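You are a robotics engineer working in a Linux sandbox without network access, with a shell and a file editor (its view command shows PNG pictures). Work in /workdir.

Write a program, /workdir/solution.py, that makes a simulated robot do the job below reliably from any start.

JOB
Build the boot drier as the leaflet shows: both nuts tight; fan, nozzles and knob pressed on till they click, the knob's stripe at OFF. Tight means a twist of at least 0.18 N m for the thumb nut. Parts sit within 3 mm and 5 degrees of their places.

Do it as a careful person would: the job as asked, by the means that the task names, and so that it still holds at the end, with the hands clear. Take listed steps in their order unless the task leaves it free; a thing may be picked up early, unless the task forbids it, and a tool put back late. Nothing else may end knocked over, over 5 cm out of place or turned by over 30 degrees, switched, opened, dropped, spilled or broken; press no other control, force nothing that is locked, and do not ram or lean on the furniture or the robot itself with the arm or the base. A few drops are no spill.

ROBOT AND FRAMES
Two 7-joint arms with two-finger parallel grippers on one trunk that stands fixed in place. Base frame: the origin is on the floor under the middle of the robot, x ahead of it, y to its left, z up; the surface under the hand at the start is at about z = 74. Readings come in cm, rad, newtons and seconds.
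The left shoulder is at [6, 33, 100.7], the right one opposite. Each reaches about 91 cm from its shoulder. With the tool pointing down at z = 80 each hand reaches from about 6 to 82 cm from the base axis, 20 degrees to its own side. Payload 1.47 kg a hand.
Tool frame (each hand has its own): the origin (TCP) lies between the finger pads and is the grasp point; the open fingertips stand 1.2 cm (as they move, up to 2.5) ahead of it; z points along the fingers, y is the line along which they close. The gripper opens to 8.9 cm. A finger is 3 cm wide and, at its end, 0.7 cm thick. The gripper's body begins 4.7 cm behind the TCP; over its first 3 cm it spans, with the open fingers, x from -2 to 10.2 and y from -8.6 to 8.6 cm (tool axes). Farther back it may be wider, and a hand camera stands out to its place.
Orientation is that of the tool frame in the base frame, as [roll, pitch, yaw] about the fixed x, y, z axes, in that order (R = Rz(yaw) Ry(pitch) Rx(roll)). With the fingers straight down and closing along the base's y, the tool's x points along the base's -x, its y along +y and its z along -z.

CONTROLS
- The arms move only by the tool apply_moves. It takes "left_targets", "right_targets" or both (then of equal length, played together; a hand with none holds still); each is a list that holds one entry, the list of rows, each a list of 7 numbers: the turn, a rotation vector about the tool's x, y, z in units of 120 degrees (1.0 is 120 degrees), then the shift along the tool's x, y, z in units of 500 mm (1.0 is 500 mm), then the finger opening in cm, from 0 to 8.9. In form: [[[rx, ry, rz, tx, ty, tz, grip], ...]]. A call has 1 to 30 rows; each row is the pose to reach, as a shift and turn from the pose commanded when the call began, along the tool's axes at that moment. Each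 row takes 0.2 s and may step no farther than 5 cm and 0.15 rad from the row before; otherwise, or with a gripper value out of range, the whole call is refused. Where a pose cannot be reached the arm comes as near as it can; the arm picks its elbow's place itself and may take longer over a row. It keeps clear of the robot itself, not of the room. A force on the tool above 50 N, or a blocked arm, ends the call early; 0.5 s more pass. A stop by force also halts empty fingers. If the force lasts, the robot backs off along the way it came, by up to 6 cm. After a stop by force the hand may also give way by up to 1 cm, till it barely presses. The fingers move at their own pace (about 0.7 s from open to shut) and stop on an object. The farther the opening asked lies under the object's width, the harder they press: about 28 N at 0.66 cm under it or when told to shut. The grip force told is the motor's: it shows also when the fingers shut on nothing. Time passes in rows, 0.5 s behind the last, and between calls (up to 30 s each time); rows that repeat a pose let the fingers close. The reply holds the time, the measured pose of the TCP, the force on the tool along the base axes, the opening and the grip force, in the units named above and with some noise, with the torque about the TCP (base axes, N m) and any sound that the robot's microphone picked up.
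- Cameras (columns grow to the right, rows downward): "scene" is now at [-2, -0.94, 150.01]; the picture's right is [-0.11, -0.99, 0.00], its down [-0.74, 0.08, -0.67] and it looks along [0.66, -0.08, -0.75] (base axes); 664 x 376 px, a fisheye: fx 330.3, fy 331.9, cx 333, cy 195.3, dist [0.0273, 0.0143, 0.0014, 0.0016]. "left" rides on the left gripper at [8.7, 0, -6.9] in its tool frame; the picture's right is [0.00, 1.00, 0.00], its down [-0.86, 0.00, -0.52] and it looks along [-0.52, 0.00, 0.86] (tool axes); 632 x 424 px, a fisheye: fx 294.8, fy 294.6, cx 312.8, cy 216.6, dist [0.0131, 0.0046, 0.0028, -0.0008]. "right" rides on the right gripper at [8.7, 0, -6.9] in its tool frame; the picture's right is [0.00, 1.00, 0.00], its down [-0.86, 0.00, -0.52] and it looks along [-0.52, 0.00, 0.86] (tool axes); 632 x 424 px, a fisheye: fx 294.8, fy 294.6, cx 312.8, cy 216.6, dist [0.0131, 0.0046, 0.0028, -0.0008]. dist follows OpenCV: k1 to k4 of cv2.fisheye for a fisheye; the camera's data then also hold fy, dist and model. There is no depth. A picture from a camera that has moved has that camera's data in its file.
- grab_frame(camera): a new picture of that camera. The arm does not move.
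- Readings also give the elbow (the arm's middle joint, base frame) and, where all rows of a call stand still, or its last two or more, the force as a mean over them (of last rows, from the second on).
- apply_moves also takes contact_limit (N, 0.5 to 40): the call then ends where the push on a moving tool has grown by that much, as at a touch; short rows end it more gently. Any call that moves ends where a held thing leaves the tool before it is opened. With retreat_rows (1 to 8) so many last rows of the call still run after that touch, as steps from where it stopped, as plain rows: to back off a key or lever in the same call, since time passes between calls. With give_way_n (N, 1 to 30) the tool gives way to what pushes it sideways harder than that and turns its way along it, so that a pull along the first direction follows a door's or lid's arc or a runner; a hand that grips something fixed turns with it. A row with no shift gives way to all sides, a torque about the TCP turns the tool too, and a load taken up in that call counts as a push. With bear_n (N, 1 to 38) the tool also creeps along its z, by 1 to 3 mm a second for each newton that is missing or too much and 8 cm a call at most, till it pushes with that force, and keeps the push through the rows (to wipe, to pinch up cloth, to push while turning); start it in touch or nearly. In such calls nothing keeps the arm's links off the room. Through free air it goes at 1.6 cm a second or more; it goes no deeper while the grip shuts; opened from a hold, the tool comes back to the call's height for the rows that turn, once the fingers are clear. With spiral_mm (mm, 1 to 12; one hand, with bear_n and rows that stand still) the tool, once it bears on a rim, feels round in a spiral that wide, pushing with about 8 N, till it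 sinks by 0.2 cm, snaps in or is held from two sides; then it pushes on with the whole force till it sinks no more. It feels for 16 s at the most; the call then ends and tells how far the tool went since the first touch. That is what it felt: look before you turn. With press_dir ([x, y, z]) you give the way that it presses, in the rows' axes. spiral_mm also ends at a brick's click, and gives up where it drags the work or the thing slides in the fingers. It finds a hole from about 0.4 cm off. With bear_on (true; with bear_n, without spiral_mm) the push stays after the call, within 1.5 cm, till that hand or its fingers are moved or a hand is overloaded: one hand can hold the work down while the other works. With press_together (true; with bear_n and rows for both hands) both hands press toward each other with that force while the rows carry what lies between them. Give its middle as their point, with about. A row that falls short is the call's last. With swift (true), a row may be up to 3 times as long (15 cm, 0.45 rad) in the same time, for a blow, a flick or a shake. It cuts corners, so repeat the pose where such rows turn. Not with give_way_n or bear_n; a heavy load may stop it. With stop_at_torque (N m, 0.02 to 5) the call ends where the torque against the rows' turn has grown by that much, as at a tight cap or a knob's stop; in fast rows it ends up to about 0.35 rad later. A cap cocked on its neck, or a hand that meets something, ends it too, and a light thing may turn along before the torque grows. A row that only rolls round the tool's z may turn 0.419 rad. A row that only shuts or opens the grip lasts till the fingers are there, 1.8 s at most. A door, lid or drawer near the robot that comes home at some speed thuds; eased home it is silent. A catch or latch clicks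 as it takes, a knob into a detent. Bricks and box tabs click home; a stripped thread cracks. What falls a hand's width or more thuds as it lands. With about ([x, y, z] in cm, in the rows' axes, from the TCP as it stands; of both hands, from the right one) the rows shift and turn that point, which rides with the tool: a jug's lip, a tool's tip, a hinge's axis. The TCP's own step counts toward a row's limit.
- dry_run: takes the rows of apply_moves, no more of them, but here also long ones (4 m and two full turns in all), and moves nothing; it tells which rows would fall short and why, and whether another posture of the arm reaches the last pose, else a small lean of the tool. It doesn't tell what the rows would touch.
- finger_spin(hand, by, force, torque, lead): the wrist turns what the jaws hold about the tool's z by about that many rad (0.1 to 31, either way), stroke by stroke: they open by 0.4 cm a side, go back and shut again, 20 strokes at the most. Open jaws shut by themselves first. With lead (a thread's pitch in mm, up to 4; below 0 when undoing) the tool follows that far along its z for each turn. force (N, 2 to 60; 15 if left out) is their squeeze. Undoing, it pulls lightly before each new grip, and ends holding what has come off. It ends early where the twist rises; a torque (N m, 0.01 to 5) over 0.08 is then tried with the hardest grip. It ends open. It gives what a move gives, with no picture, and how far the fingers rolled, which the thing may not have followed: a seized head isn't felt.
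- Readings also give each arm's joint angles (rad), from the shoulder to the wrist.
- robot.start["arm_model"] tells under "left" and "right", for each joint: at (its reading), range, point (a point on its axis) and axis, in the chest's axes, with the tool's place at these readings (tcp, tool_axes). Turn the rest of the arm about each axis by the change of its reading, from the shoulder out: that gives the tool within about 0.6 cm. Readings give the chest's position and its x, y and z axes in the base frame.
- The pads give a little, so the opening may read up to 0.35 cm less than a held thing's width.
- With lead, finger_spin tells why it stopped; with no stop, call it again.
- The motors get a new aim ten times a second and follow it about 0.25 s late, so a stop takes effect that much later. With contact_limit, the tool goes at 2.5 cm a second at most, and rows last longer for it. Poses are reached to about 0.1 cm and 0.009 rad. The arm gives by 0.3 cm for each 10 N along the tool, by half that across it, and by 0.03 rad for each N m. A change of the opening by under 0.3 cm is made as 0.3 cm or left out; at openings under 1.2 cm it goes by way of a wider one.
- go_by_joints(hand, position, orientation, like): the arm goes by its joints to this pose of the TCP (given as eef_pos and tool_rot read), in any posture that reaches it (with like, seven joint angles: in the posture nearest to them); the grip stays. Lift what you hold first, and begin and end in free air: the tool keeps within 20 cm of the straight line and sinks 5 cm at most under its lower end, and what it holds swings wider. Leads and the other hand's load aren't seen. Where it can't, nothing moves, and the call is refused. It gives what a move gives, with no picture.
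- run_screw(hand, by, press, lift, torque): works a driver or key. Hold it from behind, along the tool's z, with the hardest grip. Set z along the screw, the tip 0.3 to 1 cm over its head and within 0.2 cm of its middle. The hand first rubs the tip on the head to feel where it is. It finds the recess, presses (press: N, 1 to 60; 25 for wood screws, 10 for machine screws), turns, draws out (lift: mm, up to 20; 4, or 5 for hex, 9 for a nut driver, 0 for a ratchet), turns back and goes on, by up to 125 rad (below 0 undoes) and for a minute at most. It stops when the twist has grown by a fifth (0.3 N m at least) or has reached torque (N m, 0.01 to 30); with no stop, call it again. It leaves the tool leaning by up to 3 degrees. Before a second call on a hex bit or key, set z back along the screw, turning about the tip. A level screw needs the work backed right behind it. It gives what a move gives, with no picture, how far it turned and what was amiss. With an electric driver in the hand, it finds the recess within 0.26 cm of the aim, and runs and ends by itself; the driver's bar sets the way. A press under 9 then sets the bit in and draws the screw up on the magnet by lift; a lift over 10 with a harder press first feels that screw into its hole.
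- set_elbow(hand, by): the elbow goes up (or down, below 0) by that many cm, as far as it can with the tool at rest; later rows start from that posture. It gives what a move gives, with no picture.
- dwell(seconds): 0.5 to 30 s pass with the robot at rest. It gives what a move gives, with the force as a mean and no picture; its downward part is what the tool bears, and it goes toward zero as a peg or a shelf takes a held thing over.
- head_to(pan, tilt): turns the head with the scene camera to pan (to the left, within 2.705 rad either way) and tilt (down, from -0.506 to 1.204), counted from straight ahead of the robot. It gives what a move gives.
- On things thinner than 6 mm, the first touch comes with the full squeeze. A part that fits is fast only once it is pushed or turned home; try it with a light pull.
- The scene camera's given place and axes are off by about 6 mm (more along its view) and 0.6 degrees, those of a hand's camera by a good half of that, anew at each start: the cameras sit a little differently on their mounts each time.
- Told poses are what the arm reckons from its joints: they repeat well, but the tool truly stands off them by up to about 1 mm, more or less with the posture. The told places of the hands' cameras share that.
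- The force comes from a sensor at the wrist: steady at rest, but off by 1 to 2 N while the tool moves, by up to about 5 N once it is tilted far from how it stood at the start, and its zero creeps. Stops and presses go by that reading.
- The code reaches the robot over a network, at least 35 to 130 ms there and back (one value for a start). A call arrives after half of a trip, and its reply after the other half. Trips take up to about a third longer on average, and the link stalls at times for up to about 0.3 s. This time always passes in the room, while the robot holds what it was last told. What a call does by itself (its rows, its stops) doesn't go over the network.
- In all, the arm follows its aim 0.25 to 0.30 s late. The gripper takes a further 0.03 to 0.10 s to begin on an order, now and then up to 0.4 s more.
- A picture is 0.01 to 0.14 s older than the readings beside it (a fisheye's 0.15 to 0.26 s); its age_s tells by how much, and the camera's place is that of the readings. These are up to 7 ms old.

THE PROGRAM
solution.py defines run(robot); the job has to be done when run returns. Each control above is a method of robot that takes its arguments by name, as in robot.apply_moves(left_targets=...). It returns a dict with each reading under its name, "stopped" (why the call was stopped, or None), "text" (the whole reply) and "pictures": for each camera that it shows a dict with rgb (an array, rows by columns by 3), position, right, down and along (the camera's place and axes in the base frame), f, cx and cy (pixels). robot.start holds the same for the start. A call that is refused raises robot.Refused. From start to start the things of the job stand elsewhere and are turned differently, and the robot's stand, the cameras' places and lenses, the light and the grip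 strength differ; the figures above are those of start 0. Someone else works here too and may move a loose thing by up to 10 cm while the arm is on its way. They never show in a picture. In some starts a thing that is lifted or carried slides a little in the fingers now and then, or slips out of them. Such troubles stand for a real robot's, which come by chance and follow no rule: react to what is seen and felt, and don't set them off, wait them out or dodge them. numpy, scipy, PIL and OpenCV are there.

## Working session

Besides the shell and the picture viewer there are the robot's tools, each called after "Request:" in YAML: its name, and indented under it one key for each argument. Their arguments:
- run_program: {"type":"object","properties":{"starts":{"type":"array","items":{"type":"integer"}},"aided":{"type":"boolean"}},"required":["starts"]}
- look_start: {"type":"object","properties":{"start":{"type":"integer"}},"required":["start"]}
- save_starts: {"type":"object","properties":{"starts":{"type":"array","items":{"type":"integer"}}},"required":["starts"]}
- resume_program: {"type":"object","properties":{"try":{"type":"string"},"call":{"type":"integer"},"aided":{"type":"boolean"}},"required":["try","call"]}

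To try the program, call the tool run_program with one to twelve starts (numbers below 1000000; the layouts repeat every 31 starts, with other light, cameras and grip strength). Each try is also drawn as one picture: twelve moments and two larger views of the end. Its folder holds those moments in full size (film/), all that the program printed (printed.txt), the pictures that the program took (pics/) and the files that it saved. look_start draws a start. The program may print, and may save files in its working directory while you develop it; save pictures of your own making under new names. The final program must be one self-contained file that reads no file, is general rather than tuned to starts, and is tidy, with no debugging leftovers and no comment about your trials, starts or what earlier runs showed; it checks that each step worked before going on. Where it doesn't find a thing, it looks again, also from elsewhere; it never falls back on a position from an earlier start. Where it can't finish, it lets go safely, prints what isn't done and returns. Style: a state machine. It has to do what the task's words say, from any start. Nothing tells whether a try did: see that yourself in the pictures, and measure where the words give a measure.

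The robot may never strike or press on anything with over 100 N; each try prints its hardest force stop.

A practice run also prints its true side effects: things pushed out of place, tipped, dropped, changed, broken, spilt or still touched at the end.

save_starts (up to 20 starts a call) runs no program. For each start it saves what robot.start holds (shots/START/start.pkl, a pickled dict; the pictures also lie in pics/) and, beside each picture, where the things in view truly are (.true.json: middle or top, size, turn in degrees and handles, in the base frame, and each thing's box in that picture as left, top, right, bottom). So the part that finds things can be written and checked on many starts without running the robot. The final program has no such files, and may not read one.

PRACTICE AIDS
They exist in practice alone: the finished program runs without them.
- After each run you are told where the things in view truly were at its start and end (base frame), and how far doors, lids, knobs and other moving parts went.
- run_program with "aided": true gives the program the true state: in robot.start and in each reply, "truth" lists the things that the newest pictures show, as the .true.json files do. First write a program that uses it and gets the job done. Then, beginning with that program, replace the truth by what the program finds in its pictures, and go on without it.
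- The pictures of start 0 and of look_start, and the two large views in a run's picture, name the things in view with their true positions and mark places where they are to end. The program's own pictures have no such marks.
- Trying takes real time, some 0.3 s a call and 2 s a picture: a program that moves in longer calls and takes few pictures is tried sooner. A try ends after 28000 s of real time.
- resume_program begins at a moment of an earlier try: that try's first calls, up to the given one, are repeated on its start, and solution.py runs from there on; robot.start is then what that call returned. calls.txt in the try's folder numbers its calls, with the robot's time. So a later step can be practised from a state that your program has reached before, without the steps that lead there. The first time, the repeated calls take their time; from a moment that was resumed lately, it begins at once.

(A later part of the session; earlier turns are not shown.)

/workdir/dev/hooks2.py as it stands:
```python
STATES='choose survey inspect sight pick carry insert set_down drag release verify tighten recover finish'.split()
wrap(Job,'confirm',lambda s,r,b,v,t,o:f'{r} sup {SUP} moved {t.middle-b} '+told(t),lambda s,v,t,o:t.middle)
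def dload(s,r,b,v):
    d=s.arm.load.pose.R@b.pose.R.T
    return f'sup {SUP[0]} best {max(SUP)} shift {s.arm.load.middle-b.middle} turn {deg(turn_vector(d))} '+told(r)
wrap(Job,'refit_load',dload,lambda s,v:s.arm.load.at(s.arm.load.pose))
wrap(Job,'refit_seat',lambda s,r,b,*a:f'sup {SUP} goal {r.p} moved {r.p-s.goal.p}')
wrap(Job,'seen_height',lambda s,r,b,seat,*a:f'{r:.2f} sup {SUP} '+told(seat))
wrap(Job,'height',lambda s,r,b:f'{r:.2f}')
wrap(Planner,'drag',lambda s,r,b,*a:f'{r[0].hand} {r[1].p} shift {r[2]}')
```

Request:
run_program:
  starts: [4,6,10,11,13,14,16,8,15,18,3,28]
  aided: true

```text
start 4: the program ran to its end; ended at 1459 s after 581 calls; force stops 0; side effects: none; picture: runs/019_start4/film.png
truly, at the start (base frame, cm): boot drier base middle [46.7, 6.7, 77.8], turned -86.0 degrees; charcoal filter middle [49.5, 46.8, 77.1], turned 0.0 degrees; charcoal filter middle [40.3, 49.6, 77.1], turned 169.0 degrees; drier cover middle [60.0, 36.0, 77.1], turned -90.0 degrees; short air tube middle [57.0, -13.5, 80.0], turned -90.0 degrees; long air tube middle [64.0, -13.5, 82.5], turned -90.0 degrees; short air tube middle [55.7, -26.2, 80.0], turned 85.0 degrees; long air tube middle [64.0, -20.5, 82.5], turned -90.0 degrees; fan wheel middle [37.2, 25.6, 76.6], turned 146.0 degrees; thumb nut middle [45.7, -25.4, 75.6], turned 66.0 degrees; thumb nut middle [40.7, -26.7, 75.6], turned -17.0 degrees; air nozzle middle [49.4, -10.0, 76.7], turned -14.0 degrees; air nozzle middle [41.0, -13.0, 77.3], turned -90.0 degrees; air nozzle middle [49.7, -20.6, 76.7], turned -177.0 degrees; air nozzle middle [38.9, -18.9, 76.7], turned -166.0 degrees; timer knob middle [51.3, -32.7, 75.9], turned 99.0 degrees
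truly, at the end (base frame, cm): boot drier base middle [46.7, 6.5, 77.8], turned -87.0 degrees; drier cover middle [49.2, 6.7, 81.0], turned 93.0 degrees; short air tube middle [45.4, 1.6, 85.2], turned 26.0 degrees; long air tube middle [53.7, 2.0, 87.7], turned -136.0 degrees; short air tube middle [44.8, 11.5, 85.2], turned -124.0 degrees; long air tube middle [53.1, 12.0, 87.7], turned -76.0 degrees; thumb nut middle [49.7, -3.1, 80.8], turned 37.0 degrees; thumb nut middle [48.6, 16.5, 80.8], turned -17.0 degrees; air nozzle middle [53.7, 2.0, 96.5], turned -104.0 degrees; air nozzle middle [53.1, 12.0, 96.5], turned -21.0 degrees; air nozzle middle [45.4, 1.5, 91.5], turned -16.0 degrees; air nozzle middle [44.8, 11.5, 91.5], turned 108.0 degrees; timer knob middle [39.4, -0.9, 79.0], turned -87.0 degrees; cover board middle [52.5, 36.0, 74.9], turned -90.0 degrees
Snag in insert: the long tube doesn't go in
Snag in insert: the long tube doesn't go in
The boot drier is built.
sim 1459s calls 580 cpu 279 wall 4386 rss 214MB

start 6: the program ran to its end; ended at 1466 s after 606 calls; force stops 0; side effects: none; picture: runs/019_start6/film.png
truly, at the start (base frame, cm): boot drier base middle [58.4, 3.3, 77.8], turned -89.0 degrees; charcoal filter middle [56.9, 34.1, 77.1], turned 1.0 degrees; charcoal filter middle [50.4, 34.0, 77.1], turned 1.0 degrees; drier cover middle [69.4, 30.3, 77.1], turned -89.0 degrees; short air tube middle [67.0, -18.5, 80.0], turned -90.0 degrees; long air tube middle [74.0, -18.5, 82.5], turned -90.0 degrees; short air tube middle [65.2, -42.4, 79.1], turned 97.0 degrees; long air tube middle [74.0, -25.5, 82.5], turned -90.0 degrees; fan wheel middle [50.0, 21.0, 76.6], turned 173.0 degrees; thumb nut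 middle [63.5, -35.5, 75.6], turned -145.0 degrees; thumb nut middle [49.3, -36.2, 75.6], turned -18.0 degrees; air nozzle middle [58.0, -18.0, 77.3], turned -90.0 degrees; air nozzle middle [51.9, -12.4, 76.1], turned 63.0 degrees; air nozzle middle [59.8, -28.3, 76.7], turned 4.0 degrees; air nozzle middle [51.0, -25.0, 77.3], turned -90.0 degrees; timer knob middle [60.0, -43.2, 75.0], turned -120.0 degrees
truly, at the end (base frame, cm): boot drier base middle [58.3, 3.2, 77.8], turned -89.0 degrees; drier cover middle [60.8, 3.2, 81.0], turned -89.0 degrees; short air tube middle [56.6, 8.1, 85.2], turned -64.0 degrees; long air tube middle [65.0, 8.3, 87.7], turned -67.0 degrees; short air tube middle [56.7, -1.9, 85.2], turned -109.0 degrees; long air tube middle [65.1, -1.7, 87.7], turned -103.0 degrees; thumb nut middle [60.7, 13.0, 80.8], turned -92.0 degrees; thumb nut middle [60.9, -6.6, 80.8], turned -13.0 degrees; air nozzle middle [56.7, -1.9, 91.5], turned -95.0 degrees; air nozzle middle [65.1, -1.8, 96.5], turned -76.0 degrees; air nozzle middle [65.0, 8.3, 96.5], turned -153.0 degrees; air nozzle middle [56.6, 8.1, 91.5], turned -71.0 degrees; timer knob middle [50.7, -3.9, 79.0], turned -91.0 degrees
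Snag in pick: the fingers missed the fan
Snag in pick: the left arm stopped: stopped in row 5 (left hand): the held thing left the tool; the commanded pose is now the measured one
Snag in insert: the nozzle doesn't go in
The boot drier is built.
sim 1466s calls 602 cpu 328 wall 4515 rss 217MB

start 10: the program ran to its end; ended at 1203 s after 459 calls; force stops 0; side effects: none; picture: runs/019_start10/film.png
truly, at the start (base frame, cm): boot drier base middle [47.9, -0.5, 77.8], turned -92.0 degrees; charcoal filter middle [42.5, 30.0, 77.1], turned 0.0 degrees; charcoal filter middle [34.1, 34.3, 77.1], turned 165.0 degrees; drier cover middle [54.6, 30.5, 77.1], turned 98.0 degrees; short air tube middle [52.0, -23.5, 80.0], turned -90.0 degrees; long air tube middle [59.0, -23.5, 82.5], turned -90.0 degrees; short air tube middle [48.4, -49.0, 79.1], turned -12.0 degrees; long air tube middle [59.0, -30.5, 82.5], turned -90.0 degrees; fan wheel middle [39.0, 17.7, 76.6], turned -90.0 degrees; thumb nut middle [46.1, -42.8, 75.6], turned 44.0 degrees; thumb nut middle [31.5, -47.8, 74.7], turned -46.0 degrees; air nozzle middle [46.5, -23.4, 76.7], turned 69.0 degrees; air nozzle middle [41.9, -14.2, 75.8], turned 112.0 degrees; air nozzle middle [43.0, -30.0, 77.3], turned -90.0 degrees; air nozzle middle [34.7, -28.4, 76.7], turned -95.0 degrees; timer knob middle [40.7, -37.5, 75.9], turned -104.0 degrees
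truly, at the end (base frame, cm): boot drier base middle [47.7, -0.6, 77.8], turned -93.0 degrees; drier cover middle [50.3, -0.7, 81.0], turned 87.0 degrees; short air tube middle [45.9, -5.5, 85.2], turned 45.0 degrees; long air tube middle [54.2, -5.9, 87.7], turned -145.0 degrees; short air tube middle [46.4, 4.4, 85.2], turned 151.0 degrees; long air tube middle [54.8, 4.1, 87.7], turned -14.0 degrees; thumb nut middle [49.8, -10.5, 80.8], turned -41.0 degrees; thumb nut middle [50.7, 9.1, 80.8], turned -72.0 degrees; air nozzle middle [54.8, 4.1, 96.5], turned 56.0 degrees; air nozzle middle [46.4, 4.4, 91.5], turned -153.0 degrees; air nozzle middle [54.2, -5.9, 96.5], turned -81.0 degrees; air nozzle middle [45.9, -5.5, 91.5], turned -81.0 degrees; timer knob middle [39.7, -7.3, 79.0], turned -94.0 degrees; tube board middle [47.5, -31.0, 75.3], turned -90.0 degrees; cover board middle [47.5, 26.0, 74.9], turned -90.0 degrees
The boot drier is built.
sim 1203s calls 459 cpu 227 wall 3601 rss 216MB

start 11: the program ran to its end; ended at 1408 s after 547 calls; force stops 0; side effects: none; picture: runs/019_start11/film.png
truly, at the start (base frame, cm): boot drier base middle [52.0, 2.0, 77.8], turned -90.0 degrees; charcoal filter middle [47.5, 35.0, 77.1], turned 0.0 degrees; charcoal filter middle [38.1, 38.3, 77.1], turned -34.0 degrees; drier cover middle [60.0, 31.0, 77.1], turned -90.0 degrees; short air tube middle [57.0, -18.5, 80.0], turned -90.0 degrees; long air tube middle [64.0, -18.5, 82.5], turned -90.0 degrees; short air tube middle [62.6, -34.1, 80.0], turned 35.0 degrees; long air tube middle [64.0, -25.5, 82.5], turned -90.0 degrees; fan wheel middle [39.1, 21.2, 76.6], turned 25.0 degrees; thumb nut middle [58.4, -42.7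, 74.7], turned 4.0 degrees; thumb nut middle [53.6, -42.2, 74.7], turned -89.0 degrees; air nozzle middle [50.2, -12.0, 75.8], turned 101.0 degrees; air nozzle middle [42.0, -15.6, 76.7], turned 41.0 degrees; air nozzle middle [48.0, -25.0, 77.3], turned -90.0 degrees; air nozzle middle [41.8, -23.0, 76.7], turned -52.0 degrees; timer knob middle [54.7, -33.1, 75.9], turned -95.0 degrees
truly, at the end (base frame, cm): boot drier base middle [52.0, 2.0, 77.8], turned -90.0 degrees; drier cover middle [54.6, 1.9, 81.0], turned -90.0 degrees; short air tube middle [50.4, 7.0, 85.2], turned 47.0 degrees; long air tube middle [58.7, -3.1, 87.7], turned -149.0 degrees; short air tube middle [50.3, -3.0, 85.2], turned 177.0 degrees; long air tube middle [58.8, 6.9, 87.7], turned -21.0 degrees; thumb nut middle [54.5, -7.8, 80.8], turned -27.0 degrees; thumb nut middle [54.5, 11.8, 80.8], turned -77.0 degrees; air nozzle middle [50.3, -3.0, 91.5], turned 117.0 degrees; air nozzle middle [58.8, 6.9, 96.5], turned 59.0 degrees; air nozzle middle [58.7, -3.1, 96.5], turned 77.0 degrees; air nozzle middle [50.4, 7.0, 91.5], turned 100.0 degrees; timer knob middle [44.3, -5.0, 79.0], turned -93.0 degrees; cover board middle [52.5, 31.0, 74.9], turned -90.0 degrees; tube board middle [52.5, -26.0, 75.3], turned -90.0 degrees
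Snag in insert: the nozzle doesn't go in
The boot drier is built.
sim 1408s calls 545 cpu 266 wall 4325 rss 214MB

start 13: the program ran to its end; ended at 1571 s after 634 calls; force stops 1, the hardest at 50 N; side effects: airer nozzle1 is still touched; picture: runs/019_start13/film.png
truly, at the start (base frame, cm): boot drier base middle [54.7, -7.4, 77.8], turned -86.0 degrees; charcoal filter middle [47.5, 25.0, 77.1], turned 0.0 degrees; charcoal filter middle [39.0, 32.0, 77.1], turned 142.0 degrees; drier cover middle [60.2, 23.1, 77.1], turned 82.0 degrees; short air tube middle [57.0, -28.5, 80.0], turned -90.0 degrees; long air tube middle [64.0, -28.5, 82.5], turned -90.0 degrees; short air tube middle [52.4, -45.1, 80.0], turned 31.0 degrees; long air tube middle [64.0, -35.5, 82.5], turned -90.0 degrees; fan wheel middle [38.8, 11.4, 76.6], turned -152.0 degrees; thumb nut middle [45.2, -46.7, 75.6], turned -131.0 degrees; thumb nut middle [47.1, -53.0, 74.7], turned 55.0 degrees; air nozzle middle [44.3, -21.0, 75.7], turned 86.0 degrees; air nozzle middle [37.5, -25.4, 76.7], turned 51.0 degrees; air nozzle middle [44.4, -29.7, 76.7], turned -74.0 degrees; air nozzle middle [41.0, -35.0, 77.3], turned -90.0 degrees; timer knob middle [46.0, -41.2, 75.9], turned 152.0 degrees
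truly, at the end (base frame, cm): boot drier base middle [56.1, -5.2, 78.1], turned -75.0 degrees; drier cover middle [58.6, -4.6, 81.4], turned 105.0 degrees; short air tube middle [53.3, -0.9, 85.6], turned 62.0 degrees; long air tube middle [63.8, -8.4, 87.9], turned -133.0 degrees; short air tube middle [55.7, -10.6, 85.4], turned -152.0 degrees; long air tube middle [61.4, 1.1, 88.1], turned -6.0 degrees; thumb nut middle [56.0, 4.8, 81.4], turned 18.0 degrees; thumb nut middle [61.0, -14.1, 80.9], turned 86.0 degrees; air nozzle middle [53.3, -1.1, 91.9], turned -23.0 degrees; air nozzle middle [63.9, -8.5, 101.5], turned -13.0 degrees; air nozzle middle [55.7, -10.8, 91.7], turned -68.0 degrees; air nozzle middle [63.7, -8.5, 96.7], turned 86.0 degrees; timer knob middle [50.4, -13.9, 79.1], turned -76.0 degrees; tube board middle [52.5, -36.0, 75.3], turned -90.0 degrees; cover board middle [52.5, 21.0, 74.9], turned -90.0 degrees; drier leaflet middle [84.3, 23.9, 87.3], turned -93.0 degrees
Snag in pick: the fingers missed the nut
Snag in carry: the right arm stopped: stopped (right hand): the force on the tool passed its limit at 50 N (the readings are from after the stop); the commanded pose is now the measured one
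Snag in insert: the nozzle doesn't go in
Snag in carry: the right arm stopped: stopped in row 4 (right hand): the force on the tool changed by as much as was asked; the commanded pose now lies on the row's line, as far along as the tool got
Snag in carry: the nozzle has slid too far in the fingers
Snag in carry: the right arm stopped: stopped in row 2 (right hand): the force on the tool changed by as much as was asked; the commanded pose now lies on the row's line, as far along as the tool got
sim 1571s calls 634 cpu 306 wall 4535 rss 214MB

start 14: the program ran to its end; ended at 1181 s after 461 calls; force stops 0; side effects: none; picture: runs/019_start14/film.png
truly, at the start (base frame, cm): boot drier base middle [54.2, 2.1, 77.8], turned -98.0 degrees; charcoal filter middle [46.1, 39.7, 77.1], turned -22.0 degrees; charcoal filter middle [41.0, 36.2, 77.1], turned -5.0 degrees; drier cover middle [59.6, 30.6, 77.1], turned -95.0 degrees; short air tube middle [57.0, -18.5, 80.0], turned -90.0 degrees; long air tube middle [64.0, -18.5, 82.5], turned -90.0 degrees; short air tube middle [41.4, -22.6, 80.0], turned 175.0 degrees; long air tube middle [64.0, -25.5, 82.5], turned -90.0 degrees; fan wheel middle [39.2, 22.6, 76.6], turned -121.0 degrees; thumb nut middle [58.8, -36.0, 75.6], turned -1.0 degrees; thumb nut middle [48.8, -33.3, 75.6], turned 129.0 degrees; air nozzle middle [51.8, -15.0, 76.7], turned -12.0 degrees; air nozzle middle [42.7, -14.1, 76.7], turned -95.0 degrees; air nozzle middle [50.8, -24.0, 76.7], turned -68.0 degrees; air nozzle middle [41.7, -31.3, 76.7], turned -25.0 degrees; timer knob middle [39.5, -43.6, 75.0], turned -92.0 degrees
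truly, at the end (base frame, cm): boot drier base middle [54.2, 2.0, 77.8], turned -97.0 degrees; drier cover middle [56.7, 1.7, 81.0], turned 83.0 degrees; short air tube middle [52.0, -2.7, 85.2], turned 39.0 degrees; long air tube middle [60.3, -3.8, 87.7], turned -140.0 degrees; short air tube middle [53.2, 7.2, 85.2], turned 82.0 degrees; long air tube middle [61.6, 6.1, 87.7], turned -31.0 degrees; thumb nut middle [55.4, -8.0, 80.8], turned -32.0 degrees; thumb nut middle [57.9, 11.4, 80.8], turned 150.0 degrees; air nozzle middle [53.2, 7.3, 91.5], turned 100.0 degrees; air nozzle middle [60.2, -3.8, 96.5], turned -26.0 degrees; air nozzle middle [61.6, 6.1, 96.5], turned 55.0 degrees; air nozzle middle [52.0, -2.7, 91.5], turned -84.0 degrees; timer knob middle [45.6, -3.9, 79.0], turned -98.0 degrees; cover board middle [52.1, 31.2, 74.9], turned -95.0 degrees; tube board middle [52.5, -26.0, 75.3], turned -90.0 degrees
Snag in pick: the fingers missed the knob
The boot drier is built.
sim 1181s calls 461 cpu 257 wall 3560 rss 215MB

start 16: the program ran to its end; ended at 1567 s after 626 calls; force stops 0; side effects: none; picture: runs/019_start16/film.png
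truly, at the start (base frame, cm): boot drier base middle [52.7, -7.1, 77.8], turned -176.0 degrees; charcoal filter middle [52.5, 25.0, 77.1], turned 0.0 degrees; charcoal filter middle [46.0, 25.0, 77.1], turned 0.0 degrees; drier cover middle [65.0, 21.0, 77.1], turned -90.0 degrees; short air tube middle [41.8, -47.9, 80.0], turned 92.0 degrees; long air tube middle [69.0, -28.5, 82.5], turned -90.0 degrees; short air tube middle [65.9, -52.1, 79.1], turned 117.0 degrees; long air tube middle [69.0, -35.5, 82.5], turned -90.0 degrees; fan wheel middle [49.2, 10.4, 76.6], turned 74.0 degrees; thumb nut middle [59.5, -52.5, 74.7], turned 165.0 degrees; thumb nut middle [53.9, -43.3, 75.6], turned 1.0 degrees; air nozzle middle [52.6, -19.2, 75.7], turned 89.0 degrees; air nozzle middle [44.1, -26.8, 76.7], turned -18.0 degrees; air nozzle middle [56.1, -35.0, 76.7], turned -13.0 degrees; air nozzle middle [48.7, -36.5, 76.7], turned 9.0 degrees; timer knob middle [47.2, -46.5, 75.9], turned -66.0 degrees
truly, at the end (base frame, cm): boot drier base middle [52.5, -7.5, 77.8], turned -178.0 degrees; drier cover middle [52.7, -10.1, 81.0], turned 2.0 degrees; short air tube middle [47.5, -6.0, 85.2], turned 174.0 degrees; long air tube middle [57.8, -14.0, 87.7], turned -157.0 degrees; short air tube middle [57.5, -5.7, 85.2], turned -163.0 degrees; long air tube middle [47.9, -14.4, 87.7], turned -47.0 degrees; thumb nut middle [42.8, -10.4, 80.8], turned -170.0 degrees; thumb nut middle [62.4, -9.6, 80.8], turned 6.0 degrees; air nozzle middle [57.5, -5.7, 91.5], turned -149.0 degrees; air nozzle middle [47.5, -6.0, 91.5], turned 72.0 degrees; air nozzle middle [47.9, -14.4, 96.5], turned -99.0 degrees; air nozzle middle [57.8, -14.0, 96.5], turned -100.0 degrees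; timer knob middle [45.2, -0.1, 79.0], turned -177.0 degrees; tube board middle [57.5, -36.0, 75.3], turned -90.0 degrees
Snag in carry: the left arm stopped: stopped (left hand): the held thing left the tool; the commanded pose is now the measured one
Snag in insert: the nozzle doesn't go in
Snag in pick: the right arm stopped: stopped in row 5 (right hand): the held thing left the tool; the commanded pose is now the measured one
The boot drier is built.
sim 1567s calls 625 cpu 302 wall 4590 rss 217MB

start 8: the program ran to its end; ended at 1423 s after 546 calls; force stops 0; side effects: none; picture: runs/019_start8/film.png
truly, at the start (base frame, cm): boot drier base middle [52.0, 2.0, 77.8], turned -90.0 degrees; charcoal filter middle [47.5, 35.0, 77.1], turned 0.0 degrees; charcoal filter middle [32.3, 40.3, 74.7], turned 23.0 degrees; drier cover middle [60.0, 31.0, 77.1], turned -90.0 degrees; short air tube middle [57.0, -18.5, 80.0], turned -90.0 degrees; long air tube middle [64.0, -18.5, 82.5], turned -90.0 degrees; short air tube middle [56.3, -41.2, 79.1], turned -107.0 degrees; long air tube middle [64.0, -25.5, 82.5], turned -90.0 degrees; fan wheel middle [38.4, 23.3, 76.6], turned 175.0 degrees; thumb nut middle [49.9, -40.5, 74.7], turned 123.0 degrees; thumb nut middle [62.9, -39.5, 74.7], turned -15.0 degrees; air nozzle middle [52.7, -12.4, 76.1], turned 60.0 degrees; air nozzle middle [40.5, -15.2, 76.7], turned -114.0 degrees; air nozzle middle [50.8, -27.5, 76.7], turned -27.0 degrees; air nozzle middle [41.0, -25.0, 77.3], turned -90.0 degrees; timer knob middle [43.1, -38.9, 75.6], turned -122.0 degrees
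truly, at the end (base frame, cm): boot drier base middle [51.8, 1.7, 77.8], turned -91.0 degrees; drier cover middle [54.3, 1.7, 81.0], turned -91.0 degrees; short air tube middle [50.1, -3.3, 85.2], turned 39.0 degrees; long air tube middle [58.4, -3.4, 87.7], turned -133.0 degrees; short air tube middle [50.2, 6.8, 85.2], turned 57.0 degrees; long air tube middle [58.6, 6.6, 87.7], turned -26.0 degrees; thumb nut middle [54.4, 11.4, 80.8], turned -100.0 degrees; thumb nut middle [54.1, -8.2, 80.8], turned 141.0 degrees; air nozzle middle [50.1, -3.3, 91.5], turned -73.0 degrees; air nozzle middle [58.6, 6.6, 96.5], turned 85.0 degrees; air nozzle middle [50.2, 6.8, 91.5], turned -180.0 degrees; air nozzle middle [58.4, -3.4, 96.5], turned -75.0 degrees; timer knob middle [43.9, -5.2, 79.0], turned -91.0 degrees; cover board middle [52.5, 31.0, 74.9], turned -90.0 degrees; tube board middle [52.5, -26.0, 75.3], turned -90.0 degrees
Snag in carry: the filter has slid too far in the fingers
The boot drier is built.
sim 1423s calls 545 cpu 294 wall 4307 rss 214MB

start 15: the program ran to its end; ended at 1592 s after 634 calls; force stops 0; side effects: none; picture: runs/019_start15/film.png
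truly, at the start (base frame, cm): boot drier base middle [66.4, 8.5, 77.8], turned -7.0 degrees; charcoal filter middle [62.5, 40.0, 77.1], turned 0.0 degrees; charcoal filter middle [56.0, 40.0, 77.1], turned 0.0 degrees; drier cover middle [74.7, 40.3, 77.1], turned 93.0 degrees; short air tube middle [72.0, -13.5, 80.0], turned -90.0 degrees; long air tube middle [79.0, -13.5, 82.5], turned -90.0 degrees; short air tube middle [65.9, -26.2, 80.0], turned -76.0 degrees; long air tube middle [79.0, -20.5, 82.5], turned -90.0 degrees; fan wheel middle [52.7, 26.6, 76.6], turned 30.0 degrees; thumb nut middle [69.8, -36.9, 74.7], turned 42.0 degrees; thumb nut middle [76.7, -38.1, 74.7], turned -28.0 degrees; air nozzle middle [63.0, -13.0, 77.3], turned -90.0 degrees; air nozzle middle [53.0, -10.6, 76.7], turned 124.0 degrees; air nozzle middle [63.0, -20.0, 77.3], turned -90.0 degrees; air nozzle middle [54.7, -22.5, 76.7], turned 172.0 degrees; timer knob middle [58.5, -37.8, 75.0], turned -111.0 degrees
truly, at the end (base frame, cm): boot drier base middle [62.8, 9.7, 77.8], turned -1.0 degrees; drier cover middle [62.9, 12.2, 81.0], turned 0.0 degrees; short air tube middle [57.9, 8.0, 85.2], turned -72.0 degrees; long air tube middle [68.0, 16.4, 87.7], turned 176.0 degrees; short air tube middle [67.9, 8.0, 85.2], turned -62.0 degrees; long air tube middle [58.0, 16.4, 87.7], turned -65.0 degrees; thumb nut middle [53.1, 12.3, 80.8], turned 76.0 degrees; thumb nut middle [72.7, 12.1, 80.8], turned -62.0 degrees; air nozzle middle [68.0, 16.4, 96.5], turned -62.0 degrees; air nozzle middle [58.0, 16.4, 96.5], turned 79.0 degrees; air nozzle middle [57.9, 8.0, 91.5], turned 7.0 degrees; air nozzle middle [67.9, 8.0, 91.5], turned -77.0 degrees; timer knob middle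 [69.7, 1.9, 79.0], turned 2.0 degrees
Snag in carry: the left arm stopped: stopped (left hand): the held thing left the tool; the commanded pose is now the measured one
Snag in pick: the fingers missed the nut
Snag in insert: the long tube doesn't go in
The boot drier is built.
sim 1592s calls 633 cpu 323 wall 4526 rss 215MB

start 18: the program ran to its end; ended at 1713 s after 671 calls; force stops 0; side effects: none; picture: runs/019_start18/film.png
truly, at the start (base frame, cm): boot drier base middle [56.4, -7.6, 77.8], turned -91.0 degrees; charcoal filter middle [57.5, 25.0, 77.1], turned 0.0 degrees; charcoal filter middle [43.4, 23.2, 74.7], turned -167.0 degrees; drier cover middle [70.0, 21.0, 77.1], turned -90.0 degrees; short air tube middle [67.0, -28.5, 80.0], turned -90.0 degrees; long air tube middle [74.0, -28.5, 82.5], turned -90.0 degrees; short air tube middle [68.7, -54.5, 75.4], turned 179.0 degrees; long air tube middle [74.0, -35.5, 82.5], turned -90.0 degrees; fan wheel middle [56.0, 10.6, 76.6], turned 100.0 degrees; thumb nut middle [65.1, -53.1, 74.7], turned 162.0 degrees; thumb nut middle [61.1, -40.8, 75.6], turned 106.0 degrees; air nozzle middle [60.6, -21.5, 75.7], turned 80.0 degrees; air nozzle middle [52.4, -24.2, 76.6], turned 29.0 degrees; air nozzle middle [61.9, -30.6, 76.7], turned 0.0 degrees; air nozzle middle [50.2, -37.4, 76.7], turned 19.0 degrees; timer knob middle [59.9, -52.6, 75.0], turned -26.0 degrees
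truly, at the end (base frame, cm): boot drier base middle [56.0, -7.9, 77.8], turned -93.0 degrees; drier cover middle [58.6, -8.1, 81.0], turned -93.0 degrees; short air tube middle [54.6, -2.9, 85.2], turned 46.0 degrees; long air tube middle [63.1, -3.3, 87.7], turned -98.0 degrees; short air tube middle [54.1, -12.9, 85.2], turned -3.0 degrees; thumb nut middle [59.0, 1.8, 80.8], turned 172.0 degrees; thumb nut middle [58.0, -17.8, 80.8], turned 90.0 degrees; air nozzle middle [50.9, 17.0, 76.7], turned -35.0 degrees; air nozzle middle [52.4, -24.2, 76.6], turned 29.0 degrees; air nozzle middle [61.9, -30.6, 76.7], turned 0.0 degrees; air nozzle middle [50.2, -37.4, 76.7], turned 19.0 degrees; timer knob middle [48.0, -14.5, 79.0], turned -93.0 degrees; cover board middle [62.5, 21.1, 74.9], turned -90.0 degrees; drier leaflet middle [93.8, 18.0, 87.3], turned -87.0 degrees
Snag in carry: the filter has slid too far in the fingers
Snag in insert: the filter doesn't go in
Snag in carry: the left arm stopped: stopped (left hand): the held thing left the tool; the commanded pose is now the measured one
Snag in pick: the left arm stopped: stopped in row 4 (left hand): the held thing left the tool; the commanded pose is now the measured one
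Snag in carry: the right arm stopped: stopped (right hand): the held thing left the tool; the commanded pose is now the measured one
sim 1713s calls 669 cpu 387 wall 4833 rss 214MB

start 3: the program ran to its end; ended at 1238 s after 477 calls; force stops 0; side effects: none; picture: runs/019_start3/film.png
truly, at the start (base frame, cm): boot drier base middle [52.0, -3.0, 77.8], turned -90.0 degrees; charcoal filter middle [47.9, 32.0, 77.1], turned -1.0 degrees; charcoal filter middle [33.7, 38.1, 74.7], turned -8.0 degrees; drier cover middle [59.7, 26.2, 77.1], turned 93.0 degrees; short air tube middle [57.0, -23.5, 80.0], turned -90.0 degrees; long air tube middle [64.0, -23.5, 82.5], turned -90.0 degrees; short air tube middle [52.2, -24.8, 80.0], turned 147.0 degrees; long air tube middle [64.0, -30.5, 82.5], turned -90.0 degrees; fan wheel middle [45.4, 16.3, 76.6], turned 178.0 degrees; thumb nut middle [42.4, -47.4, 74.7], turned -30.0 degrees; thumb nut middle [63.2, -42.8, 75.6], turned 93.0 degrees; air nozzle middle [49.5, -17.1, 75.7], turned 104.0 degrees; air nozzle middle [38.3, -24.2, 76.7], turned 148.0 degrees; air nozzle middle [48.0, -30.0, 77.3], turned -90.0 degrees; air nozzle middle [46.3, -37.1, 76.7], turned -10.0 degrees; timer knob middle [47.4, -47.6, 75.0], turned -78.0 degrees
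truly, at the end (base frame, cm): boot drier base middle [51.9, -3.2, 77.8], turned -90.0 degrees; drier cover middle [54.4, -3.2, 81.0], turned 89.0 degrees; short air tube middle [50.2, -8.2, 85.2], turned 51.0 degrees; long air tube middle [58.6, -8.3, 87.7], turned -144.0 degrees; short air tube middle [50.3, 1.8, 85.2], turned -85.0 degrees; long air tube middle [58.7, 1.7, 87.7], turned -26.0 degrees; thumb nut middle [54.5, 6.6, 80.8], turned 13.0 degrees; thumb nut middle [54.3, -13.0, 80.8], turned 131.0 degrees; air nozzle middle [50.2, -8.2, 91.5], turned -135.0 degrees; air nozzle middle [58.7, 1.7, 96.5], turned 63.0 degrees; air nozzle middle [58.6, -8.3, 96.5], turned -81.0 degrees; air nozzle middle [50.3, 1.8, 91.5], turned 104.0 degrees; timer knob middle [44.1, -10.1, 79.0], turned -92.0 degrees; tube board middle [52.5, -31.0, 75.3], turned -90.0 degrees; cover board middle [55.5, 28.5, 74.9], turned -96.0 degrees
The boot drier is built.
sim 1238s calls 476 cpu 234 wall 3608 rss 216MB

start 28: the program ran to its end; ended at 1608 s after 651 calls; force stops 0; side effects: none; picture: runs/019_start28/film.png
truly, at the start (base frame, cm): boot drier base middle [60.7, 5.2, 77.8], turned 91.0 degrees; charcoal filter middle [52.5, 40.0, 77.1], turned 0.0 degrees; charcoal filter middle [37.5, 32.9, 74.7], turned 1.0 degrees; drier cover middle [65.0, 36.0, 77.1], turned -90.0 degrees; short air tube middle [41.7, -29.7, 80.0], turned 167.0 degrees; long air tube middle [69.0, -13.5, 82.5], turned -90.0 degrees; short air tube middle [62.0, -20.5, 80.0], turned -90.0 degrees; long air tube middle [69.0, -20.5, 82.5], turned -90.0 degrees; fan wheel middle [49.0, 27.7, 76.6], turned -90.0 degrees; thumb nut middle [45.1, -37.5,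 74.7], turned 106.0 degrees; thumb nut middle [60.8, -35.4, 74.7], turned 28.0 degrees; air nozzle middle [53.0, -13.0, 77.3], turned -90.0 degrees; air nozzle middle [46.0, -13.0, 77.3], turned -90.0 degrees; air nozzle middle [59.7, -26.5, 76.7], turned -96.0 degrees; air nozzle middle [47.8, -29.8, 76.7], turned 130.0 degrees; timer knob middle [51.1, -38.2, 75.0], turned 132.0 degrees
truly, at the end (base frame, cm): boot drier base middle [60.4, 5.0, 77.8], turned 91.0 degrees; drier cover middle [57.9, 5.0, 81.0], turned 91.0 degrees; short air tube middle [62.1, 10.0, 85.2], turned 163.0 degrees; long air tube middle [53.6, 9.9, 87.7], turned -34.0 degrees; short air tube middle [62.2, 0.1, 85.2], turned -75.0 degrees; long air tube middle [53.8, -0.1, 87.7], turned 17.0 degrees; thumb nut middle [57.7, 14.8, 80.8], turned 47.0 degrees; thumb nut middle [58.1, -4.8, 80.8], turned -53.0 degrees; air nozzle middle [53.6, 9.9, 96.5], turned -65.0 degrees; air nozzle middle [53.8, -0.1, 96.5], turned -22.0 degrees; air nozzle middle [62.1, 10.0, 91.5], turned 86.0 degrees; air nozzle middle [62.2, 0.1, 91.5], turned -86.0 degrees; timer knob middle [67.9, 12.2, 79.0], turned 90.0 degrees; cover board middle [57.5, 36.0, 74.9], turned -90.0 degrees
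Snag in pick: the right arm stopped: stopped in row 5 (right hand): the held thing left the tool; the commanded pose is now the measured one
Snag in carry: the right arm fell short
Snag in insert: the nozzle doesn't go in
sim 1607s calls 648 cpu 339 wall 4864 rss 214MB
```

```bash
cd /workdir && wc -l src/* && cat dev/lg.sh && cat dev/build.py && ls runs | tail -40
```

```text
   104 src/00_head.py
   204 src/10_shape.py
    65 src/15_parts.py
   105 src/20_view.py
    85 src/30_fit.py
   293 src/40_find.py
    70 src/50_kin.py
    82 src/55_holds.py
   137 src/60_site.py
   245 src/65_plan.py
    95 src/70_arm.py
   357 src/80_job.py
  1842 total
#!/bin/bash
# lg.sh run [from-call] [lines]
f=$(ls -d /workdir/runs/$1*|head -1)/log.txt
awk -v c=${2:-0} '/^==/{n=$3; sub("#","",n); if(n+0>=c) on=1} on' $f | grep -v "go_by [lr]  p" | grep -v "^        [a-z]" | grep -v " apply [lr]  p" | sed -e "s/; the commanded pose.*//; s/stopped in row \([0-9]*\) (.* hand): the force on the tool changed by as much as was asked/TOUCH\1/; s/'contact_limit': /cl/; s/the [a-z]* tool went since the first touch/went/; s/ cpu .*//; s/ true tilt/ T/; s/stopped in row . (.* hand): //; s/  */ /g" | cut -c1-230 | head -${3:-100}
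"""build.py final | dev [stop-expr] [resume.pk]"""
import glob,sys,base64,os,re
src='\n\n\n'.join(open(f).read().strip('\n') for f in sorted(glob.glob('/workdir/src/*.py')))+'\n'
if sys.argv[1]=='dev':
    stop=sys.argv[2] if len(sys.argv)>2 and sys.argv[2] else 'False'; res=None; call=0
    if len(sys.argv)>3:
        m=re.match(r's(\d+)_(\w+)\.pk',os.path.basename(sys.argv[3])); call=int(m[1]); res=(m[2],base64.b64encode(open(sys.argv[3],'rb').read()).decode())
    src='import os\nos.environ["OMP_NUM_THREADS"]=os.environ["OPENBLAS_NUM_THREADS"]="1"\n'+src+f"\n\nSTOP=lambda job,name:{stop}\nCALL0={call}\nRESUME={res!r}\nHOOKS2={open('/workdir/dev/hooks2.py').read()!r}\n"+open('/workdir/dev/hooks.py').read()
open('/workdir/solution.py','w').write(src); compile(src,'solution.py','exec'); print(len(src.split('\n')),'lines')
012_start57
012_start58
012_start59
012_start60
013_start5
013_start9
014_start12
014_start17
014_start5
014_start9
015_start12
016_start1
016_start12
016_start17
016_start2
016_start5
016_start9
017_start12
018_start0
018_start15
018_start18
018_start19
018_start20
018_start27
018_start29
018_start3
018_start7
018_start8
019_start10
019_start11
019_start13
019_start14
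019_start15
019_start16
019_start18
019_start28
019_start3
019_start4
019_start6
019_start8
```

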